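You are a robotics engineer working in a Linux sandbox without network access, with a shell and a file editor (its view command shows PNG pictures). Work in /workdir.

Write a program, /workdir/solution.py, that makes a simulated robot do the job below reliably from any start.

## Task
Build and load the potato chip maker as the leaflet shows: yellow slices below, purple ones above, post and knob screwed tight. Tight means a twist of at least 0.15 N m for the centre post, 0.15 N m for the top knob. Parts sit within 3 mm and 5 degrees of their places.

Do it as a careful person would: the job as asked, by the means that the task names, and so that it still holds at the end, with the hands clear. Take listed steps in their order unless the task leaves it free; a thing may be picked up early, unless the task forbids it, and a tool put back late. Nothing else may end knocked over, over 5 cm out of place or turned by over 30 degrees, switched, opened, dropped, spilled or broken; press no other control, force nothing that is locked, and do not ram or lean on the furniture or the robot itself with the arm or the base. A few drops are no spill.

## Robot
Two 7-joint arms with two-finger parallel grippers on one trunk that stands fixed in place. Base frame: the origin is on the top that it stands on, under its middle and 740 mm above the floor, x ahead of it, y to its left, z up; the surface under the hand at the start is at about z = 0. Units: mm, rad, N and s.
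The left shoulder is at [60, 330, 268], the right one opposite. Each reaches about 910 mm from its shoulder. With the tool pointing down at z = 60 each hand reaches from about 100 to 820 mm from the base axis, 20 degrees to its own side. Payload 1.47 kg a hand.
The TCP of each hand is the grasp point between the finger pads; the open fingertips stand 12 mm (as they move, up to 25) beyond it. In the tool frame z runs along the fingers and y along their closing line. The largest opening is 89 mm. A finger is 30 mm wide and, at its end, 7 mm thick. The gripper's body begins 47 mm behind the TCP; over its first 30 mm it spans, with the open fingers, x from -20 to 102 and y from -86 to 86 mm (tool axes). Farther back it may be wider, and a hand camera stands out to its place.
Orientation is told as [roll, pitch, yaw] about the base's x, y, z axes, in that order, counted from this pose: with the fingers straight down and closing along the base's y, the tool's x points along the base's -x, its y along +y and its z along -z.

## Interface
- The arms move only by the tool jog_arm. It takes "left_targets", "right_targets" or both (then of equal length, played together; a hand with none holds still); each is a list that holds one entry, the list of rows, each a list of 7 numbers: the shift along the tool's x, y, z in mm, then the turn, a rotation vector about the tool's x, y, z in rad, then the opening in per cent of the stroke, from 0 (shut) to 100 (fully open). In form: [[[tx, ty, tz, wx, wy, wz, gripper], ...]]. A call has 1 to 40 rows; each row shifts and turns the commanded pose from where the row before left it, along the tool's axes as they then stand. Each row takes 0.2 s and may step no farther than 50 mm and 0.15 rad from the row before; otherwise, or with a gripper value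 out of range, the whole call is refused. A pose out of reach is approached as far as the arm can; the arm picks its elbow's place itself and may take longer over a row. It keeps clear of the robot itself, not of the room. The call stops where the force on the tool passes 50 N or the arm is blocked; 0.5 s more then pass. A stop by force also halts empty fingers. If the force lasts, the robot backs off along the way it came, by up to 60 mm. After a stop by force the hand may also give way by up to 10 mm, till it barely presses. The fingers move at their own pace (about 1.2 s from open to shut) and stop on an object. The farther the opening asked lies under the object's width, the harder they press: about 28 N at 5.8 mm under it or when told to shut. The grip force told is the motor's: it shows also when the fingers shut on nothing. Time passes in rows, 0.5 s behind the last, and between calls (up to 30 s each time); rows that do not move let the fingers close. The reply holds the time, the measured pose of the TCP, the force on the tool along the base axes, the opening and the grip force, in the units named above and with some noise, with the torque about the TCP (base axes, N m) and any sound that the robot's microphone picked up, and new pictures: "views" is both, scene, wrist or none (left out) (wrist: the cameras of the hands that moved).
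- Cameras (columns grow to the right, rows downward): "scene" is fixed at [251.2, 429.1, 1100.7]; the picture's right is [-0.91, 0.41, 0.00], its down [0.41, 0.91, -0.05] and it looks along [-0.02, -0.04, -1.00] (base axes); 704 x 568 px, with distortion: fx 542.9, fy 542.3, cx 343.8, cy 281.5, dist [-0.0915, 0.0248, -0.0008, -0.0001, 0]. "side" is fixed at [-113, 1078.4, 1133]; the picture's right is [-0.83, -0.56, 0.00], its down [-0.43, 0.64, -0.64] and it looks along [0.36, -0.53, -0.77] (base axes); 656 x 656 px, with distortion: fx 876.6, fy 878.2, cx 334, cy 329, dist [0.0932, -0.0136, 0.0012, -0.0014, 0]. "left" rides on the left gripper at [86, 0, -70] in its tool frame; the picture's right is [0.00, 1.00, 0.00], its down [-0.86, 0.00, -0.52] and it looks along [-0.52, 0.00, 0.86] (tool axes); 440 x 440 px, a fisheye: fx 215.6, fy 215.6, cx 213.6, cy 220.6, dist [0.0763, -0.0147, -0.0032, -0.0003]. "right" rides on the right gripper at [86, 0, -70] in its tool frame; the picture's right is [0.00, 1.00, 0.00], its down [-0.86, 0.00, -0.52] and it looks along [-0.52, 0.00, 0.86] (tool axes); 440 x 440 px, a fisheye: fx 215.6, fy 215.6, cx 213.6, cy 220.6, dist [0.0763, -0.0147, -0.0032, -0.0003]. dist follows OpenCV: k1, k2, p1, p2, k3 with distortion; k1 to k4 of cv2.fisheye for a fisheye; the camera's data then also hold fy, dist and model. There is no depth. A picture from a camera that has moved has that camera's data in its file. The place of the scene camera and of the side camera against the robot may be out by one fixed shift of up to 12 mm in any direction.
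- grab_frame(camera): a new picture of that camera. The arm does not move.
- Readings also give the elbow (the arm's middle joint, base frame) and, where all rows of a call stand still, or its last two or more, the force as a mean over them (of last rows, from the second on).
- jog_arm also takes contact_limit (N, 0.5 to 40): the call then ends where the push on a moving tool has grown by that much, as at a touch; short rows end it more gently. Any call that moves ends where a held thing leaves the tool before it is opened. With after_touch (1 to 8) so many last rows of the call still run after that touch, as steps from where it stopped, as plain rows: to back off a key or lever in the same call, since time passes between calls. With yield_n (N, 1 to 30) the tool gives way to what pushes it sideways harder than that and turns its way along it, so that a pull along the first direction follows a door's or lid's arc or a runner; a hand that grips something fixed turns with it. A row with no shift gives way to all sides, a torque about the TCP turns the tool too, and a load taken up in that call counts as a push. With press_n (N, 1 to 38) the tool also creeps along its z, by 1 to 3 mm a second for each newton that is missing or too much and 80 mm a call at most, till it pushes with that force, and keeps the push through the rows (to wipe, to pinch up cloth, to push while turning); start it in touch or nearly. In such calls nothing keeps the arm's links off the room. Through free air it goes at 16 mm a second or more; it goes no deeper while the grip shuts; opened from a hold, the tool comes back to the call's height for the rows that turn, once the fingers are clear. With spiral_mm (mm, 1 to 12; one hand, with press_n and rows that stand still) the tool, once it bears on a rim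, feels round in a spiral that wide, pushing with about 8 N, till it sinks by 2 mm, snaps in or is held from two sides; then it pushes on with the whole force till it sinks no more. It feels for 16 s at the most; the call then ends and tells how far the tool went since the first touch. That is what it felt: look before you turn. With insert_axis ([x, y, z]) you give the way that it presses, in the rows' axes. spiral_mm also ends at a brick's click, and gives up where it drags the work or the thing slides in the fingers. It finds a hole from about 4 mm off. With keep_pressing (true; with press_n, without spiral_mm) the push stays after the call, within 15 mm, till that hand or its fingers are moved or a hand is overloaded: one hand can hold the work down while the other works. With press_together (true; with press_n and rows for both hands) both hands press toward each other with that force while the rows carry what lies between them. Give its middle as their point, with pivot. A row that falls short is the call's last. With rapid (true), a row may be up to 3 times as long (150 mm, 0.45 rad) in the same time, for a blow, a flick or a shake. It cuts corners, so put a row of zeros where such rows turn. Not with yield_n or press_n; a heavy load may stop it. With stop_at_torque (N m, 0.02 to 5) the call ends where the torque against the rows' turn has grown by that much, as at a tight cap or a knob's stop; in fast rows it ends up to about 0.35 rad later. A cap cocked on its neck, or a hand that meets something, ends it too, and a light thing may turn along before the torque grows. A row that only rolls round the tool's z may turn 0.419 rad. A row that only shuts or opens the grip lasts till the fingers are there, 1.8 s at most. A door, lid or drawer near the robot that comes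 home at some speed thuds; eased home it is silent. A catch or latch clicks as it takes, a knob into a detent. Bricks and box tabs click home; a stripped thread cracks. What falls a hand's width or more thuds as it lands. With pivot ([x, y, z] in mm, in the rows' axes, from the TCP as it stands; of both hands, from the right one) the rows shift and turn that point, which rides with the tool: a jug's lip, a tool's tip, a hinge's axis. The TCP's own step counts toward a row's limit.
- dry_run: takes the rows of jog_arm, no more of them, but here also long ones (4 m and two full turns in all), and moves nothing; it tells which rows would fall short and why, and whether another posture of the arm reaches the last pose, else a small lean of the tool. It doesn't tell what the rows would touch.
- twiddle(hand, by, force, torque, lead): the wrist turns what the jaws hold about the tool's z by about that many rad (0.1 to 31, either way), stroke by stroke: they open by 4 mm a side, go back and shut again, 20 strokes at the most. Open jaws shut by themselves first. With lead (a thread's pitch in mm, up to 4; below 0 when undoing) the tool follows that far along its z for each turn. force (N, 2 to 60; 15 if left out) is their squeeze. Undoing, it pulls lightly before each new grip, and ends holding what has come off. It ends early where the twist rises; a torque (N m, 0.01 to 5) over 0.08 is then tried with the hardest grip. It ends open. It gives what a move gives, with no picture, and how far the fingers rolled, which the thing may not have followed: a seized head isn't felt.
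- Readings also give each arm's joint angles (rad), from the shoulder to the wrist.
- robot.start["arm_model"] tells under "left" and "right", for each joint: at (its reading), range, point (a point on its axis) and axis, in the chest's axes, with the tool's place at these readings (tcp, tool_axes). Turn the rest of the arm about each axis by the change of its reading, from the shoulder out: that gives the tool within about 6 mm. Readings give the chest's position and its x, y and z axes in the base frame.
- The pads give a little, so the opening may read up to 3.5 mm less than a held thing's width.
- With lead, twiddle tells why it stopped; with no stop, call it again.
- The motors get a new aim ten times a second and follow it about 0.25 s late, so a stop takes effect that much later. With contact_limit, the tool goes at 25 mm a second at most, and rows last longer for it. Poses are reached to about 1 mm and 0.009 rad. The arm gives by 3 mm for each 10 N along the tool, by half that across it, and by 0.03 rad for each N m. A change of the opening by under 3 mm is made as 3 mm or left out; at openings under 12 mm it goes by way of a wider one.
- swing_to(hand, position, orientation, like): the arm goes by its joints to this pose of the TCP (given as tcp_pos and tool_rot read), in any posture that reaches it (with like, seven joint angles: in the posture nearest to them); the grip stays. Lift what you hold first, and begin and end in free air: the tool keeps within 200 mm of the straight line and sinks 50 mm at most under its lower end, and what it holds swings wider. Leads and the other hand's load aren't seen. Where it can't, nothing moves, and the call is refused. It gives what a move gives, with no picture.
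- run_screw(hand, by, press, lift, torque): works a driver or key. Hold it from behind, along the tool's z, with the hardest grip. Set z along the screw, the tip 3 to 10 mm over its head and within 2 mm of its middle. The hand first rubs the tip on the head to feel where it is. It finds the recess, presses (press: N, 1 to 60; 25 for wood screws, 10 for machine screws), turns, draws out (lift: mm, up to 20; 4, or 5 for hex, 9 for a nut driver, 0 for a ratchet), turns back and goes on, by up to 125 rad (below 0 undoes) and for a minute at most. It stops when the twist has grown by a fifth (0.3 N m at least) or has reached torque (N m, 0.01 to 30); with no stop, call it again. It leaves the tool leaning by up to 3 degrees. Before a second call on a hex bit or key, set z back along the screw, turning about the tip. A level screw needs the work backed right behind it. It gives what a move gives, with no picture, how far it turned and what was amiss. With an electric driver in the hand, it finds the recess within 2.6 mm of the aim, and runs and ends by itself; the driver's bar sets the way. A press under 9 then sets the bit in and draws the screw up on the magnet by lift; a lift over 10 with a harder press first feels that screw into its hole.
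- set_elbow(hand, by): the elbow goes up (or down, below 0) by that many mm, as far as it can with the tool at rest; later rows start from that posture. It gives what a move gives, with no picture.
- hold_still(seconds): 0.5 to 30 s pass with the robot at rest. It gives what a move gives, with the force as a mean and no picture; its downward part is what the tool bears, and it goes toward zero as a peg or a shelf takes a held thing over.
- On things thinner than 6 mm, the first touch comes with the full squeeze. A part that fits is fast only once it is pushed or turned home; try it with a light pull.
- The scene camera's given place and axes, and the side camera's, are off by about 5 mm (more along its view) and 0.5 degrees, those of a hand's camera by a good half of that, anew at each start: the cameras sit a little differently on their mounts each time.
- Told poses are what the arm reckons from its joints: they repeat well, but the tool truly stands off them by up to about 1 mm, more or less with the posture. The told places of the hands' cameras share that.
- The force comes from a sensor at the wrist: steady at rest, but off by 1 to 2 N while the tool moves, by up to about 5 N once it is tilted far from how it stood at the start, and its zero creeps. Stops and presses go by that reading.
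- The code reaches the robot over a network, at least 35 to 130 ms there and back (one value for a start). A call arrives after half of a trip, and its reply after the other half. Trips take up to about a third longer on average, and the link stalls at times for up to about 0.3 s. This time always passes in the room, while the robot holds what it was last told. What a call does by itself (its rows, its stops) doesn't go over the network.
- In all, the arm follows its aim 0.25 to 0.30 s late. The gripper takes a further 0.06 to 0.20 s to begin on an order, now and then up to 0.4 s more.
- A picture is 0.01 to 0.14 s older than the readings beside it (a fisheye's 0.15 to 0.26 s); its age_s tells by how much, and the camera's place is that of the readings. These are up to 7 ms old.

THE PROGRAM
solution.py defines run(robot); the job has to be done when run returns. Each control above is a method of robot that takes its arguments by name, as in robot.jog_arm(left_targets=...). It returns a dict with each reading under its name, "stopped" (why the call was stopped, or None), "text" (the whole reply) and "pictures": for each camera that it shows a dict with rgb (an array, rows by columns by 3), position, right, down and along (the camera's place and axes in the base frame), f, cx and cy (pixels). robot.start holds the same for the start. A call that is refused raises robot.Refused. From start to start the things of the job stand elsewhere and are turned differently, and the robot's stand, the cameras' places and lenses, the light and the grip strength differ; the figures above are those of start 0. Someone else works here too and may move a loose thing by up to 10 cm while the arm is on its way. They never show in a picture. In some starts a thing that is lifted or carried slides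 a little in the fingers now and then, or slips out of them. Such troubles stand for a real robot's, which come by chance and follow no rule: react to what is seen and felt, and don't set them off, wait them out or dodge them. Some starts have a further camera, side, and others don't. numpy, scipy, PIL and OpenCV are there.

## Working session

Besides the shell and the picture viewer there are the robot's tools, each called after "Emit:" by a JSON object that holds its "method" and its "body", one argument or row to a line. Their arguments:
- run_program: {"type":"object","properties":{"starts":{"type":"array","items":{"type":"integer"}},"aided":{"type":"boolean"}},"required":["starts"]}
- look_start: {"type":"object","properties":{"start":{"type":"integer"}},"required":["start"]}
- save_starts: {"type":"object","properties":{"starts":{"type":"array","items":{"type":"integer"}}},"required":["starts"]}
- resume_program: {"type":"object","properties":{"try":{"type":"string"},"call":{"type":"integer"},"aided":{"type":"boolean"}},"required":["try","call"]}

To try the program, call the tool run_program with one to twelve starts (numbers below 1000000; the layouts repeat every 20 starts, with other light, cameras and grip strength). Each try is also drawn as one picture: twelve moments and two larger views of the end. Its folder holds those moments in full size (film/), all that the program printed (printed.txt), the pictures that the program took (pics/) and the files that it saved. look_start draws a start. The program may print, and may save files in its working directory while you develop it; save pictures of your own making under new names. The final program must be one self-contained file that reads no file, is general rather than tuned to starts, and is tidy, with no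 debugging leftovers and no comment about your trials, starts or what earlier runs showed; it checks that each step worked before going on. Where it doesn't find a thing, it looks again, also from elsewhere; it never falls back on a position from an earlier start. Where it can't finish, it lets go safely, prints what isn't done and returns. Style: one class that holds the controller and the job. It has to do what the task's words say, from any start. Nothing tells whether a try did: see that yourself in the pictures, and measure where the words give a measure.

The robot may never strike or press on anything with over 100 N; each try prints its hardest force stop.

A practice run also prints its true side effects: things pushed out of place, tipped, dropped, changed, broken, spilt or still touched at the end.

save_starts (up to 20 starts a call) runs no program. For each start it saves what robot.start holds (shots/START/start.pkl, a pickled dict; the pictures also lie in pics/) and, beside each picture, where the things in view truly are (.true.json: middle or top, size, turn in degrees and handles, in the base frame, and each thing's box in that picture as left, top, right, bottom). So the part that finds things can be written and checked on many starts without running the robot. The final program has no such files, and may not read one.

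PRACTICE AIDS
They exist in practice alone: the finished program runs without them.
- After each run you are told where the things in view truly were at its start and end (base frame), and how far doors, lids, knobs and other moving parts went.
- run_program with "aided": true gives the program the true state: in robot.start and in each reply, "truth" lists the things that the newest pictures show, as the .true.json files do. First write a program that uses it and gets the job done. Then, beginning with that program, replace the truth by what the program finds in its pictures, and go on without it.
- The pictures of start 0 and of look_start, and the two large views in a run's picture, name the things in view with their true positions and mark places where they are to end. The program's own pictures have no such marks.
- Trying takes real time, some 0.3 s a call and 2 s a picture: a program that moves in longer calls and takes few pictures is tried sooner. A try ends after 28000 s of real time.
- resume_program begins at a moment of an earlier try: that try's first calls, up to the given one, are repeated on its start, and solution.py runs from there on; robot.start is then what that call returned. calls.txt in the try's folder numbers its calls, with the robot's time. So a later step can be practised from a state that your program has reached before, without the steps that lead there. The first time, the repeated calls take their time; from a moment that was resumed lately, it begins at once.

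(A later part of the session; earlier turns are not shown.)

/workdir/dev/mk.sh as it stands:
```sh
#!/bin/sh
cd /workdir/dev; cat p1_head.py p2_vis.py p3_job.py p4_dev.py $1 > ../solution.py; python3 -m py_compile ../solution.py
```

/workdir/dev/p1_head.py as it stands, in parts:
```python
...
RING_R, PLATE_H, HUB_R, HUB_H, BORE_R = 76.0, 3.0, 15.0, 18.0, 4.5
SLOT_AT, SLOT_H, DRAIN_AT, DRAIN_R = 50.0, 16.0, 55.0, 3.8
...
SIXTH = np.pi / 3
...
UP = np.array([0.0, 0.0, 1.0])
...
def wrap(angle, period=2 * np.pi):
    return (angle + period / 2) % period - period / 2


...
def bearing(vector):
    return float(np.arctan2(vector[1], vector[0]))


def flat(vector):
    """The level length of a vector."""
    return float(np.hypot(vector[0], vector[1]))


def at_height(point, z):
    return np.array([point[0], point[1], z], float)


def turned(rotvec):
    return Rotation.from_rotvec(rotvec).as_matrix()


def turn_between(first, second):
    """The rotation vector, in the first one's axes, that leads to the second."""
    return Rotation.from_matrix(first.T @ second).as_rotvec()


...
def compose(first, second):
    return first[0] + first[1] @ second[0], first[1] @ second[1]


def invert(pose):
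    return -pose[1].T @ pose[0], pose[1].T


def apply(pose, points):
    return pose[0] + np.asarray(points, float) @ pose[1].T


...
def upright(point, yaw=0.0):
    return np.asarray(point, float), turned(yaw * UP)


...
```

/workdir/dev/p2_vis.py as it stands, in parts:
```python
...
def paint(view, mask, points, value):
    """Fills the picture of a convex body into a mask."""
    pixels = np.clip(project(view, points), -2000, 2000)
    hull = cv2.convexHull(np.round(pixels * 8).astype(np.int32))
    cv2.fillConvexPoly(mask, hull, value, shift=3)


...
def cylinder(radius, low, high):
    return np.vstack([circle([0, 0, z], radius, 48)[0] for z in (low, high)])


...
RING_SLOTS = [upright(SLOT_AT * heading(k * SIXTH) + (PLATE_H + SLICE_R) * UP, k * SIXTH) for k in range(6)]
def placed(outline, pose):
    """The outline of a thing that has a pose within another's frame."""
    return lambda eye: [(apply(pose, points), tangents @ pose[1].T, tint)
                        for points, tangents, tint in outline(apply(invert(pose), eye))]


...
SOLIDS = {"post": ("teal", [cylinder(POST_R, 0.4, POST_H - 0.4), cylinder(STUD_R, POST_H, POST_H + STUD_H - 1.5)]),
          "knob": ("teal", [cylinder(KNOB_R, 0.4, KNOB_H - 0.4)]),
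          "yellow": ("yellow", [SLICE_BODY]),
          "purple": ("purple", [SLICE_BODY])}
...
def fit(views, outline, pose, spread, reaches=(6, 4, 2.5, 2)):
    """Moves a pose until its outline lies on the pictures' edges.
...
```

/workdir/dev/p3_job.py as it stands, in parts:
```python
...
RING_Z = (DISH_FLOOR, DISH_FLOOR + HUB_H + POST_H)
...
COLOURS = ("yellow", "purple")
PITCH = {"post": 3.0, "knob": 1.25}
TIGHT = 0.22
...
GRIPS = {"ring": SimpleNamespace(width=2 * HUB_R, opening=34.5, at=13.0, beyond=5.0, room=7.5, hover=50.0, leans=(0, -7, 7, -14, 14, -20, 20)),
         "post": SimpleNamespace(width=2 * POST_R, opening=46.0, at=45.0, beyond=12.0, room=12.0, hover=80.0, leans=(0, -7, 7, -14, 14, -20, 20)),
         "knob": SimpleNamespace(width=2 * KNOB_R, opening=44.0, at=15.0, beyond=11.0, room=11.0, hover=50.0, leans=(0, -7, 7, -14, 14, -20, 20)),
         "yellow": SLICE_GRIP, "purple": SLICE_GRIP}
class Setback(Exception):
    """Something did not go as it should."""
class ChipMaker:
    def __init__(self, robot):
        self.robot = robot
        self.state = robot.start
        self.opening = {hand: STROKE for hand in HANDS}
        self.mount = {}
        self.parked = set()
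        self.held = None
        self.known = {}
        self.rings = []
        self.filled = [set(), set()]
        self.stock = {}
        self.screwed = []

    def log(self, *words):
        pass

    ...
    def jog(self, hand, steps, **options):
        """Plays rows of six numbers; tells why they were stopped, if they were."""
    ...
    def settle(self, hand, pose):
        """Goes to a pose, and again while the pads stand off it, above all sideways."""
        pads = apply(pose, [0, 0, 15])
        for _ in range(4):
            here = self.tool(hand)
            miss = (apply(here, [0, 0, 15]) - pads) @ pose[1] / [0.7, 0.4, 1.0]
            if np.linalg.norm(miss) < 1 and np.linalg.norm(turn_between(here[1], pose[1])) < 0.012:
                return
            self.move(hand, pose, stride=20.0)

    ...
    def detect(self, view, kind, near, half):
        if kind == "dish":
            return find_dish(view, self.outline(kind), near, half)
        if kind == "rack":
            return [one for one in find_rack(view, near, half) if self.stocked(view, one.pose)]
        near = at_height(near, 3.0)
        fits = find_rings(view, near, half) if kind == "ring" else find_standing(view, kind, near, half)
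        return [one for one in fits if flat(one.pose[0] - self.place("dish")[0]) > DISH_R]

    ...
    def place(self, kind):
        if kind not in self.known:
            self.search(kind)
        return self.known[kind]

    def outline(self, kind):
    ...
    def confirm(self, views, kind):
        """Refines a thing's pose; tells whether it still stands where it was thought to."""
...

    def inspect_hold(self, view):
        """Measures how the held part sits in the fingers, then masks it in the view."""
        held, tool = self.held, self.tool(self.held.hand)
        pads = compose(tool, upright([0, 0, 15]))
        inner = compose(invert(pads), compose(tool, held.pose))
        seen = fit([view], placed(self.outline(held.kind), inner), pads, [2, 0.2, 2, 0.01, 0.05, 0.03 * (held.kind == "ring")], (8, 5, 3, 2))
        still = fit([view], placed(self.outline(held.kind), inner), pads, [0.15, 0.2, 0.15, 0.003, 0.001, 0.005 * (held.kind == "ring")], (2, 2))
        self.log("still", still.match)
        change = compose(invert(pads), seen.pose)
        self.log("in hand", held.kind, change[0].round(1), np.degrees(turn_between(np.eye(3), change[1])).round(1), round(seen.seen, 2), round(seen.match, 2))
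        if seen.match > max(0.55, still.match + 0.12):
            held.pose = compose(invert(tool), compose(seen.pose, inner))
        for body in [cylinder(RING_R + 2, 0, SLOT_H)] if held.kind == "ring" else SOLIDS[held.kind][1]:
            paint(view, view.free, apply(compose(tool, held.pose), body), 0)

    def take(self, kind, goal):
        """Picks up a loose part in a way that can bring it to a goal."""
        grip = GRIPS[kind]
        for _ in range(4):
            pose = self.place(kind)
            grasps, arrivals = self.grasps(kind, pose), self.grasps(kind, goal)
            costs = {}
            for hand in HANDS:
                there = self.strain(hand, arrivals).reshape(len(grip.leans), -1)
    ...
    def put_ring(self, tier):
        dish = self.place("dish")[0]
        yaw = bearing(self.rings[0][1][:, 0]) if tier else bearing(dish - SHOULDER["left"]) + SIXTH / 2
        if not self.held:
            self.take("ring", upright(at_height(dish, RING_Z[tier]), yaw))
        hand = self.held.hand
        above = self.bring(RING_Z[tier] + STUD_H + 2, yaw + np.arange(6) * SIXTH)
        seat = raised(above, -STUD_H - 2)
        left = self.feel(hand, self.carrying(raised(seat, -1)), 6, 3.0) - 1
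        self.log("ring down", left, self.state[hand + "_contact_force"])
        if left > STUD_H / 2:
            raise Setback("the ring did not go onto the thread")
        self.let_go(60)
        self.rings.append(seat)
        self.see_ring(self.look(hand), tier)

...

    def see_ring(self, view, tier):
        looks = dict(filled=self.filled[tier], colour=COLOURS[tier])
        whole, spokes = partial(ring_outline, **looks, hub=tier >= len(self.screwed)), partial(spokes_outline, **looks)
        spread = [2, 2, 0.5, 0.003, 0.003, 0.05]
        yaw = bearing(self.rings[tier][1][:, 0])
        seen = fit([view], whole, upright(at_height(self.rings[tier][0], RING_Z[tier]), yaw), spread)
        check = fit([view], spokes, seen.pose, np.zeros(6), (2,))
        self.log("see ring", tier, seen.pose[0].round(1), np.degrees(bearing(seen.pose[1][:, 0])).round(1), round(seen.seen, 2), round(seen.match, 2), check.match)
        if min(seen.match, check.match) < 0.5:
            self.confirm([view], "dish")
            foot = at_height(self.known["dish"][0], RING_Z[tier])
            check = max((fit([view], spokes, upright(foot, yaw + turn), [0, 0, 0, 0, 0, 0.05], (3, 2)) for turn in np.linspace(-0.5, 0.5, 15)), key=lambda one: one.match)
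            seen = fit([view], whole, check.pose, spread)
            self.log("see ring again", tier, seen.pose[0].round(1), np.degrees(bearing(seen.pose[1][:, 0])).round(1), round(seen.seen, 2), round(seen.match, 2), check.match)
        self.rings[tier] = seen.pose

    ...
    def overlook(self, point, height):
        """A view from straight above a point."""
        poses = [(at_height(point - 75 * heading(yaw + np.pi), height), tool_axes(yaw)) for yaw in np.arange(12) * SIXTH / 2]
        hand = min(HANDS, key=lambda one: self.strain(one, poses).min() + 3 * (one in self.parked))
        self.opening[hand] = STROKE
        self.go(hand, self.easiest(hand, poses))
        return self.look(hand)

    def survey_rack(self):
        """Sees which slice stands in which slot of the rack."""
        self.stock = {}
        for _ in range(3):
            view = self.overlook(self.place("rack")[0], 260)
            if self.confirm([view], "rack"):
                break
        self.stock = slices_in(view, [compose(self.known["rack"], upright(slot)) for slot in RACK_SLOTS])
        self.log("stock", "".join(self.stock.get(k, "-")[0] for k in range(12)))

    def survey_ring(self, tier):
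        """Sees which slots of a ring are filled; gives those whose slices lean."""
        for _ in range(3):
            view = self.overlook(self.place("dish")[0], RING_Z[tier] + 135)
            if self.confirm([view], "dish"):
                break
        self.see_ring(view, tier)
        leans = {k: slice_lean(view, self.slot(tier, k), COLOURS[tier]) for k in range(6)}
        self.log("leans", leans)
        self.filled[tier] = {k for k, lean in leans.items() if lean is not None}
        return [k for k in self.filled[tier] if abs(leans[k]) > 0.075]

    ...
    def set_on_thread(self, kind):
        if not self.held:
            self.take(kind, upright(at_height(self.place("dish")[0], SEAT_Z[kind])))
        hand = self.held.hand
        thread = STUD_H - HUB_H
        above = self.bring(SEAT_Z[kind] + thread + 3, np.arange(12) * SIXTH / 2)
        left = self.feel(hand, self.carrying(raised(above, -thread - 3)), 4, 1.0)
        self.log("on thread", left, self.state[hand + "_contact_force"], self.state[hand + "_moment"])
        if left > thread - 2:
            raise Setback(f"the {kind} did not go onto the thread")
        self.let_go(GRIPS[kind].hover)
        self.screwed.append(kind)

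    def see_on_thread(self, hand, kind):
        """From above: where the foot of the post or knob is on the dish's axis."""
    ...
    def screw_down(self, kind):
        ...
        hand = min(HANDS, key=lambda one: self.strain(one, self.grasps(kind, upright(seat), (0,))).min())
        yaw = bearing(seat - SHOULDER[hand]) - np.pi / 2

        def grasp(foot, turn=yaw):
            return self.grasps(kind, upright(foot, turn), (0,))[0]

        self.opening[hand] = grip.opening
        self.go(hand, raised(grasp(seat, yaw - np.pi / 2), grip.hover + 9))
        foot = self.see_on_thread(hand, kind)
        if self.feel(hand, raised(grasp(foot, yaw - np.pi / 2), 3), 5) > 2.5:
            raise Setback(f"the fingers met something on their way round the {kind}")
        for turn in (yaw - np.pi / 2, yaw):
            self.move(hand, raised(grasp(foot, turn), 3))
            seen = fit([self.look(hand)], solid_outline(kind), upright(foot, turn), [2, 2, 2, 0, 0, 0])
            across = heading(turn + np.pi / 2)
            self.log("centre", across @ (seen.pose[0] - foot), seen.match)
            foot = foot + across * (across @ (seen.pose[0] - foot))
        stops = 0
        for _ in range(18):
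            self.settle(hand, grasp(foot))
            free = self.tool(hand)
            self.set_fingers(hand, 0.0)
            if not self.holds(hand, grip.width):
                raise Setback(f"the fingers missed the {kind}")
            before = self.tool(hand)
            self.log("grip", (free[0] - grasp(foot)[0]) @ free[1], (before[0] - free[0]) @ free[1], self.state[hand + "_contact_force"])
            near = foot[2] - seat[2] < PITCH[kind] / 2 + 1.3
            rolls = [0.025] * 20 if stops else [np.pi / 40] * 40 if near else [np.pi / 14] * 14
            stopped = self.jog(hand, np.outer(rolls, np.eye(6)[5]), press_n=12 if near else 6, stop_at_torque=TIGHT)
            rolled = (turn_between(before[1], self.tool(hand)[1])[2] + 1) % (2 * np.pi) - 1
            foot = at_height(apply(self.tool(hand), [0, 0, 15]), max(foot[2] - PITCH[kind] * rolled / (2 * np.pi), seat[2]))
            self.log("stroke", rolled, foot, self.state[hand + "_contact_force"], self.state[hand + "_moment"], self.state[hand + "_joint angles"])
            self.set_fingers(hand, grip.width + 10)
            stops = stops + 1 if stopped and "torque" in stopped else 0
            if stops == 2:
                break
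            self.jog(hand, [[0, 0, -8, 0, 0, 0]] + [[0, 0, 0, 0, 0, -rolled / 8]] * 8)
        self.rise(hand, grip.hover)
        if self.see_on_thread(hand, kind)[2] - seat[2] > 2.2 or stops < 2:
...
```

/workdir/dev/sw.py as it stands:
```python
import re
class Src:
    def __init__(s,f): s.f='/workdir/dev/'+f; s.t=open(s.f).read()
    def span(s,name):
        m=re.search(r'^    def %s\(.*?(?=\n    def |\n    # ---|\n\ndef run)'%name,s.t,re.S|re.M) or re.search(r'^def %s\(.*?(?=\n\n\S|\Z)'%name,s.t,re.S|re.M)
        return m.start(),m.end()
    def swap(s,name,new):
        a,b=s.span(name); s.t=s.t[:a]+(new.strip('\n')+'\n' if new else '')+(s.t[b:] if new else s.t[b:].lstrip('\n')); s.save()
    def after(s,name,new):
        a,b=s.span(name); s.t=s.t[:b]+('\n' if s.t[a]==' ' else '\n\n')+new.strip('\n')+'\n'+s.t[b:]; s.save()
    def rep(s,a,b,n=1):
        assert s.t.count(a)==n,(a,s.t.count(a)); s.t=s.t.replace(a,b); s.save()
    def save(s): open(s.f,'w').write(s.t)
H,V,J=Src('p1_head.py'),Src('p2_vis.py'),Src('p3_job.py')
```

```bash
cd /workdir/dev; cp p3_job.py p3_v2.bak; cp p2_vis.py p2_v2.bak; cat > ed1.py <<'E'
from sw import *
V.swap('cover','')
V.after('find_rings','''
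def fit_ring(view, pose, spread, hub=True, **slices):
    """Fits a ring that is about at a pose, however it has turned on its axis."""
    whole, spokes = partial(ring_outline, hub=hub, **slices), partial(spokes_outline, **slices)
    pose = fit([view], whole, pose, spread, (8, 5, 3, 2)).pose
    turns = [fit([view], spokes, spun(pose, turn), [0, 0, 0, 0, 0, 0.05], (3, 2))
             for turn in wrap(np.arange(15) * SIXTH / 15, SIXTH)]
    best = max(turns, key=lambda one: one.match)
    return fit([view], whole, best.pose if best.match > turns[0].match + 0.12 else pose, spread, (3, 2, 2))
''')
H.after('upright','''
def spun(pose, by):
    """A pose turned about its own z."""
    return pose[0], pose[1] @ turned(by * UP)
''')
J.swap('see_ring','''
    def see_ring(self, view, tier):
        """Refines where the dish is and how a ring on it is turned."""
        seen = fit_ring(view, self.ring(tier), [3, 3, 0.3, 0.002, 0.002, 0.05], hub=tier >= len(self.screwed),
                        filled=self.filled[tier], colour=COLOURS[tier])
        self.log("see ring", tier, seen.pose[0].round(1), np.degrees(bearing(seen.pose[1][:, 0])).round(1), round(seen.seen, 2), round(seen.match, 2))
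        if seen.match < 0.4:
            del self.known["dish"]
            raise Setback("the ring is not where it was")
        self.known["dish"] = upright(at_height(seen.pose[0], 0))
        self.rings[tier] = bearing(seen.pose[1][:, 0])
''')
J.swap('slot','''
    def ring(self, tier):
        return upright(at_height(self.place("dish")[0], RING_Z[tier]), self.rings[tier])

    def slot(self, tier, k):
        return compose(self.ring(tier), RING_SLOTS[k])
''')
J.rep('''        for _ in range(3):
            view = self.overlook(self.place("dish")[0], RING_Z[tier] + 135)
            if self.confirm([view], "dish"):
                break
''','''        view = self.overlook(self.place("dish")[0], RING_Z[tier] + 135)
''')
J.rep('yaw = bearing(self.rings[0][1][:, 0]) if tier','yaw = self.rings[0] if tier')
J.rep('self.rings.append(seat)','self.rings.append(bearing(seat[1][:, 0]))')
J.swap('inspect_hold','''
    def inspect_hold(self, view):
        """Measures how the held part sits in the fingers, then masks it in the view."""
        held, tool = self.held, self.tool(self.held.hand)
        before = compose(tool, held.pose)
        if held.kind == "ring":
            seen = fit_ring(view, before, [2, 2, 2, 0.03, 0.03, 0.05])
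            bodies = [cylinder(RING_R + 2, 0, SLOT_H)]
        else:
            pads = compose(tool, upright([0, 0, 15]))
            inner = compose(invert(pads), before)
            seen = fit([view], placed(self.outline(held.kind), inner), pads, [2, 0.2, 2, 0.01, 0.05, 0], (8, 5, 3, 2))
            seen.pose, bodies = compose(seen.pose, inner), SOLIDS[held.kind][1]
        grip = GRIPS[held.kind].at * UP
        shift, turn = apply(seen.pose, grip) - apply(before, grip), turn_between(before[1], seen.pose[1])
        self.log("in hand", held.kind, (shift @ tool[1]).round(1), np.degrees(before[1] @ turn @ tool[1]).round(1), round(seen.seen, 2), round(seen.match, 2))
        if seen.match > 0.55 and (np.linalg.norm(shift) > 2 or flat(turn) > 0.06):
            held.pose = compose(invert(tool), seen.pose)
        elif seen.match > 0.55:
            held.pose = spun(held.pose, turn[2])
        for body in bodies:
            paint(view, view.free, apply(compose(tool, held.pose), body), 0)
''')
J.rep('''            near = foot[2] - seat[2] < PITCH[kind] / 2 + 1.3
            rolls = [0.025] * 20 if stops else [np.pi / 40] * 40 if near else [np.pi / 14] * 14
            stopped = self.jog(hand, np.outer(rolls, np.eye(6)[5]), press_n=12 if near else 6, stop_at_torque=TIGHT)
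''','''            near = foot[2] - seat[2] < PITCH[kind] / 2 + 0.8
            rolls = [0] * 4 + [0.025] * 20 if stops else [0] * 4 + [0.045] * 70 if near else [np.pi / 20] * 20
            stopped = self.jog(hand, np.outer(rolls, np.eye(6)[5]), press_n=8 if near else 3, stop_at_torque=TIGHT)
''')
J.rep('''            foot = at_height(apply(self.tool(hand), [0, 0, 15]), max(''','''            foot = at_height((apply(before, [0, 0, 15]) + apply(self.tool(hand), [0, 0, 15])) / 2, max(''')
J.rep('[0.7, 0.4, 1.0]','[0.5, 0.4, 1.0]')
E
python3 ed1.py; ./mk.sh; grep -n "self.rings" p3_job.py; grep -h -A45 "STEP screw_down knob" ../runs/012_start12/log.txt | cut -c1-170
```

```text
32:        self.rings = []
222:            return partial(dish_outline, covers=RING_Z[1:len(self.rings)])
368:        yaw = self.rings[0] if tier else bearing(dish - SHOULDER["left"]) + SIXTH / 2
379:        self.rings.append(bearing(seat[1][:, 0]))
383:        return upright(at_height(self.place("dish")[0], RING_Z[tier]), self.rings[tier])
397:        self.rings[tier] = bearing(seen.pose[1][:, 0])
580:        self.see_ring(self.look(hand), len(self.rings) - 1)
[326 487.1] STEP screw_down knob
[327 487.9] confirm dish [325.7 283.    0. ] 0.0 1.0 0.99
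[327 487.9] stands [325.68 282.99 108.46] 1.0 0.77
[330 492.6] centre -0.6 0.91
[332 496.2] centre 1.75 0.92
[337 500.9] grip [-0.13  0.83 -0.41] [ 0.01 -0.51 -0.  ] [0.0, 0.3, 0.4]
[338 504.2] stroke 3.14 [327.73 282.91 107.84] [-3.5, 0.0, 5.6] [0.05, 0.04, 0.04] [0.485, -0.614, -0.326, 2.838, -0.241, 0.906, -1.381]
[345 512.9] grip [-0.59  0.17 -0.54] [-0.02 -0.1   0.8 ] [-0.1, -0.2, 0.3]
[346 516.3] stroke 3.14 [327.75 283.7  107.21] [-1.7, 2.8, 5.3] [0.02, 0.03, 0.02] [0.459, -0.607, -0.3, 2.843, -0.227, 0.895, -1.393]
[351 523.3] grip [0.01 0.05 0.54] [-0.02 -0.1   0.1 ] [-0.6, -0.4, 0.5]
[352 526.7] stroke 3.15 [327.61 282.46 106.59] [-2.9, -2.3, 5.7] [-0.08, 0.35, 0.0] [0.45, -0.604, -0.298, 2.843, -0.208, 0.89, -1.417]
[356 532.8] grip [-0.32 -0.25 -0.49] [0.14 0.18 0.3 ] [1.9, -0.3, 0.4]
[357 536.1] stroke 3.14 [328.71 283.03 105.96] [5.1, 3.5, 2.8] [0.04, 0.16, -0.01] [0.435, -0.595, -0.274, 2.84, -0.199, 0.89, -1.419]
[364 544.5] grip [ 0.13 -0.23 -0.21] [-0.13  0.43 -0.1 ] [0.2, -0.3, 0.3]
[365 547.9] stroke 3.14 [327.87 282.01 105.34] [-4.9, -5.9, 6.6] [-0.02, 0.01, 0.03] [0.419, -0.592, -0.257, 2.843, -0.183, 0.887, -1.429]
[369 554.7] grip [ 0.06 -0.19  0.26] [0.02 0.1  0.  ] [1.0, -0.4, 0.5]
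[370 563.2] stroke 3.14 [328.23 283.59 104.71] [-4.6, 4.9, 10.7] [0.06, 0.07, 0.02] [0.408, -0.592, -0.253, 2.847, -0.182, 0.88, -1.436]
[377 571.8] grip [-0.09  0.6  -1.06] [-0.01 -0.61  0.2 ] [-3.6, 0.6, 2.1]
[378 580.4] stroke 3.14 [328.15 282.08 104.09] [-11.3, -4.5, 14.5] [-0.13, 0.18, 0.06] [0.405, -0.586, -0.246, 2.841, -0.171, 0.883, -1.438]
[383 587.4] grip [-0.1  -0.13  0.51] [-0.03 -0.2   0.  ] [-0.8, -0.1, 0.5]
[384 596.0] stroke 3.14 [328.56 283.63 104.  ] [-7.8, 5.6, 11.6] [0.01, 0.05, 0.03] [0.398, -0.581, -0.248, 2.845, -0.169, 0.873, -1.443]
[390 604.2] grip [-0.14 -0.03 -0.28] [-0.02 -0.1   0.1 ] [-0.2, -0.6, 0.4]
[391 612.8] stroke 3.14 [328.15 282.25 104.  ] [-8.5, -3.4, 13.1] [0.08, 0.11, 0.05] [0.398, -0.583, -0.239, 2.845, -0.166, 0.876, -1.438]
[395 619.0] grip [ 0.42 -0.23 -0.08] [0.12 0.08 0.1 ] [1.3, -0.1, 0.3]
[396 627.6] stroke 3.14 [328.27 282.71 104.  ] [-6.4, 0.6, 13.1] [0.06, 0.16, 0.04] [0.396, -0.583, -0.236, 2.845, -0.168, 0.874, -1.443]
[400 633.9] grip [-0.11 -0.05 -0.68] [ 0.02  0.1  -0.  ] [0.2, 0.0, 0.4]
[401 642.5] stroke 3.14 [328.26 282.66 104.  ] [-5.3, 0.3, 10.1] [0.04, 0.09, 0.04] [0.396, -0.585, -0.241, 2.845, -0.168, 0.876, -1.445]
[406 649.8] grip [-0.01 -0.27  0.22] [-0.16  0.23  0.1 ] [-2.4, 0.5, 0.9]
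[407 658.4] stroke 3.13 [328.33 282.89 104.  ] [-5.7, 0.9, 10.4] [-0.02, 0.16, 0.12] [0.394, -0.586, -0.236, 2.848, -0.171, 0.871, -1.433]
[412 665.8] grip [-0.23  0.42  0.12] [-0.08 -0.49  0.2 ] [-2.1, 0.5, 0.3]
[413 667.1]   jog_arm {'stopped': 'stopped in row 3 (left hand): the torque grew by the amount asked; the commanded pose is now the measured one'}
[413 667.1] stroke 0.16 [328.12 282.6  104.  ] [-0.7, 0.2, 0.0] [-0.01, 0.06, -0.07] [-0.183, -0.602, 0.379, 2.836, 0.272, 0.897, 1.199]
[420 675.2] grip [-0.54  0.38  0.02] [-0.05 -0.3  -0.  ] [-1.0, 0.2, 0.5]
[421 677.5]   jog_arm {'stopped': 'stopped in row 5 (left hand): the torque grew by the amount asked; the commanded pose is now the measured one'}
[421 677.5] stroke 0.11 [327.86 281.63 104.  ] [-1.8, 0.5, 1.0] [-0.04, -0.13, -0.06] [-0.188, -0.607, 0.393, 2.84, 0.281, 0.895, 1.246]
[424 681.0] confirm dish [327.3 281.8   0. ] 0.0 1.0 1.0
[424 681.0] stands [327.34 281.93 102.8 ] 1.0 0.94
[425 681.8] see ring 1 [328.2 282.9  86.3] 78.7 0.92 0.88 0.77
[425 681.8] STEP load 1
[428 685.9] confirm dish [327.3 281.8   0. ] 0.0 0.0 0.0
[428 685.9] again dish []
[428 685.9] SETBACK the dish is not where it was
[428 685.9] STEP load 1
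[430 689.9] search dish [(array([327.6, 283.5,   0.1]), 1.0, 0.95)]
[430 689.9] search ring []
[430 689.9] search post []
```

```bash
cd /workdir/dev; for r in 10 115 12 23; do grep -E "on thread|stands" ../runs/012_start$r/log.txt | cut -c1-120; echo; done
```

```text
[175 249.1] on thread 9.3 [-0.2, -0.6, -0.1] [0.16, 0.02, -0.01]
[178 253.2] stands [287.56 357.99  35.53] 1.0 0.94
[231 354.2] stands [287.77 357.96  27.51] 1.0 0.92
[282 435.5] on thread 7.05 [1.8, 1.5, -1.8] [-0.06, 0.1, 0.02]
[285 439.2] stands [286.33 359.06 109.37] 1.0 0.87
[377 625.7] stands [287.73 358.49 103.52] 1.0 0.92

[167 239.4] on thread 8.09 [-2.2, -0.6, 1.7] [-0.01, 0.05, 0.0]
[170 243.5] stands [348.32 321.28  36.04] 1.0 0.81
[222 343.0] stands [348.4  321.48  29.2 ] 1.0 0.93
[299 451.6] on thread 6.71 [-0.6, 0.2, 0.5] [-0.12, -0.01, 0.03]
[303 456.1] stands [348.32 319.9  110.04] 1.0 0.87
[395 639.7] stands [348.83 320.78 103.82] 1.0 0.9

[165 234.1] on thread 8.63 [-1.2, -3.3, 0.3] [0.15, 0.03, 0.03]
[174 249.7] stands [326.22 285.13  36.25] 1.0 0.86
[229 349.5] stands [327.   282.1   27.79] 1.0 0.88
[324 484.4] on thread 7.39 [3.2, -1.1, -0.2] [0.0, -0.03, 0.05]
[327 487.9] stands [325.68 282.99 108.46] 1.0 0.77
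[424 681.0] stands [327.34 281.93 102.8 ] 1.0 0.94

[163 240.8] on thread 8.86 [0.1, -0.4, 0.1] [0.01, 0.04, 0.02]
[166 245.1] stands [283.17 331.33  36.82] 1.0 0.91
[218 341.4] stands [282.69 331.92  28.68] 1.0 0.96
[317 482.0] on thread 11.18 [-0.3, 0.6, 0.3] [0.02, 0.02, 0.01]
[322 489.1] on thread 7.18 [0.3, 0.4, 0.6] [-0.01, 0.04, -0.01]
[325 492.8] stands [281.63 331.01 110.03] 1.0 0.91
[412 672.9] stands [284.63 331.53 103.91] 1.0 0.91
```

```bash
cd /workdir/dev; cat > ed2.py <<'E'
from sw import *
J.rep("self.screwed = []","self.gaps = {}")
J.rep("len(self.screwed)","len(self.gaps)")
J.rep("self.screwed.append(kind)","self.gaps[kind] = left")
J.rep('''        foot = self.see_on_thread(hand, kind)
''','''        foot = self.see_on_thread(hand, kind)
        foot[2] = np.clip(seat[2] + self.gaps[kind], foot[2] - 1, foot[2] + 3)
''')
J.rep('''            near = foot[2] - seat[2] < PITCH[kind] / 2 + 0.8
            rolls = [0] * 4 + [0.025] * 20 if stops else [0] * 4 + [0.045] * 70 if near else [np.pi / 20] * 20
''','''            near = foot[2] - seat[2] < PITCH[kind] / 2 + 0.5
            rolls = [0] * 4 + [0.025 if stops else 0.055] * 36 if near or stops else [np.pi / 20] * 20
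''')
J.rep("for _ in range(18):","for _ in range(26):")
E
python3 ed2.py; ./mk.sh; echo ok
```

```text
ok
```

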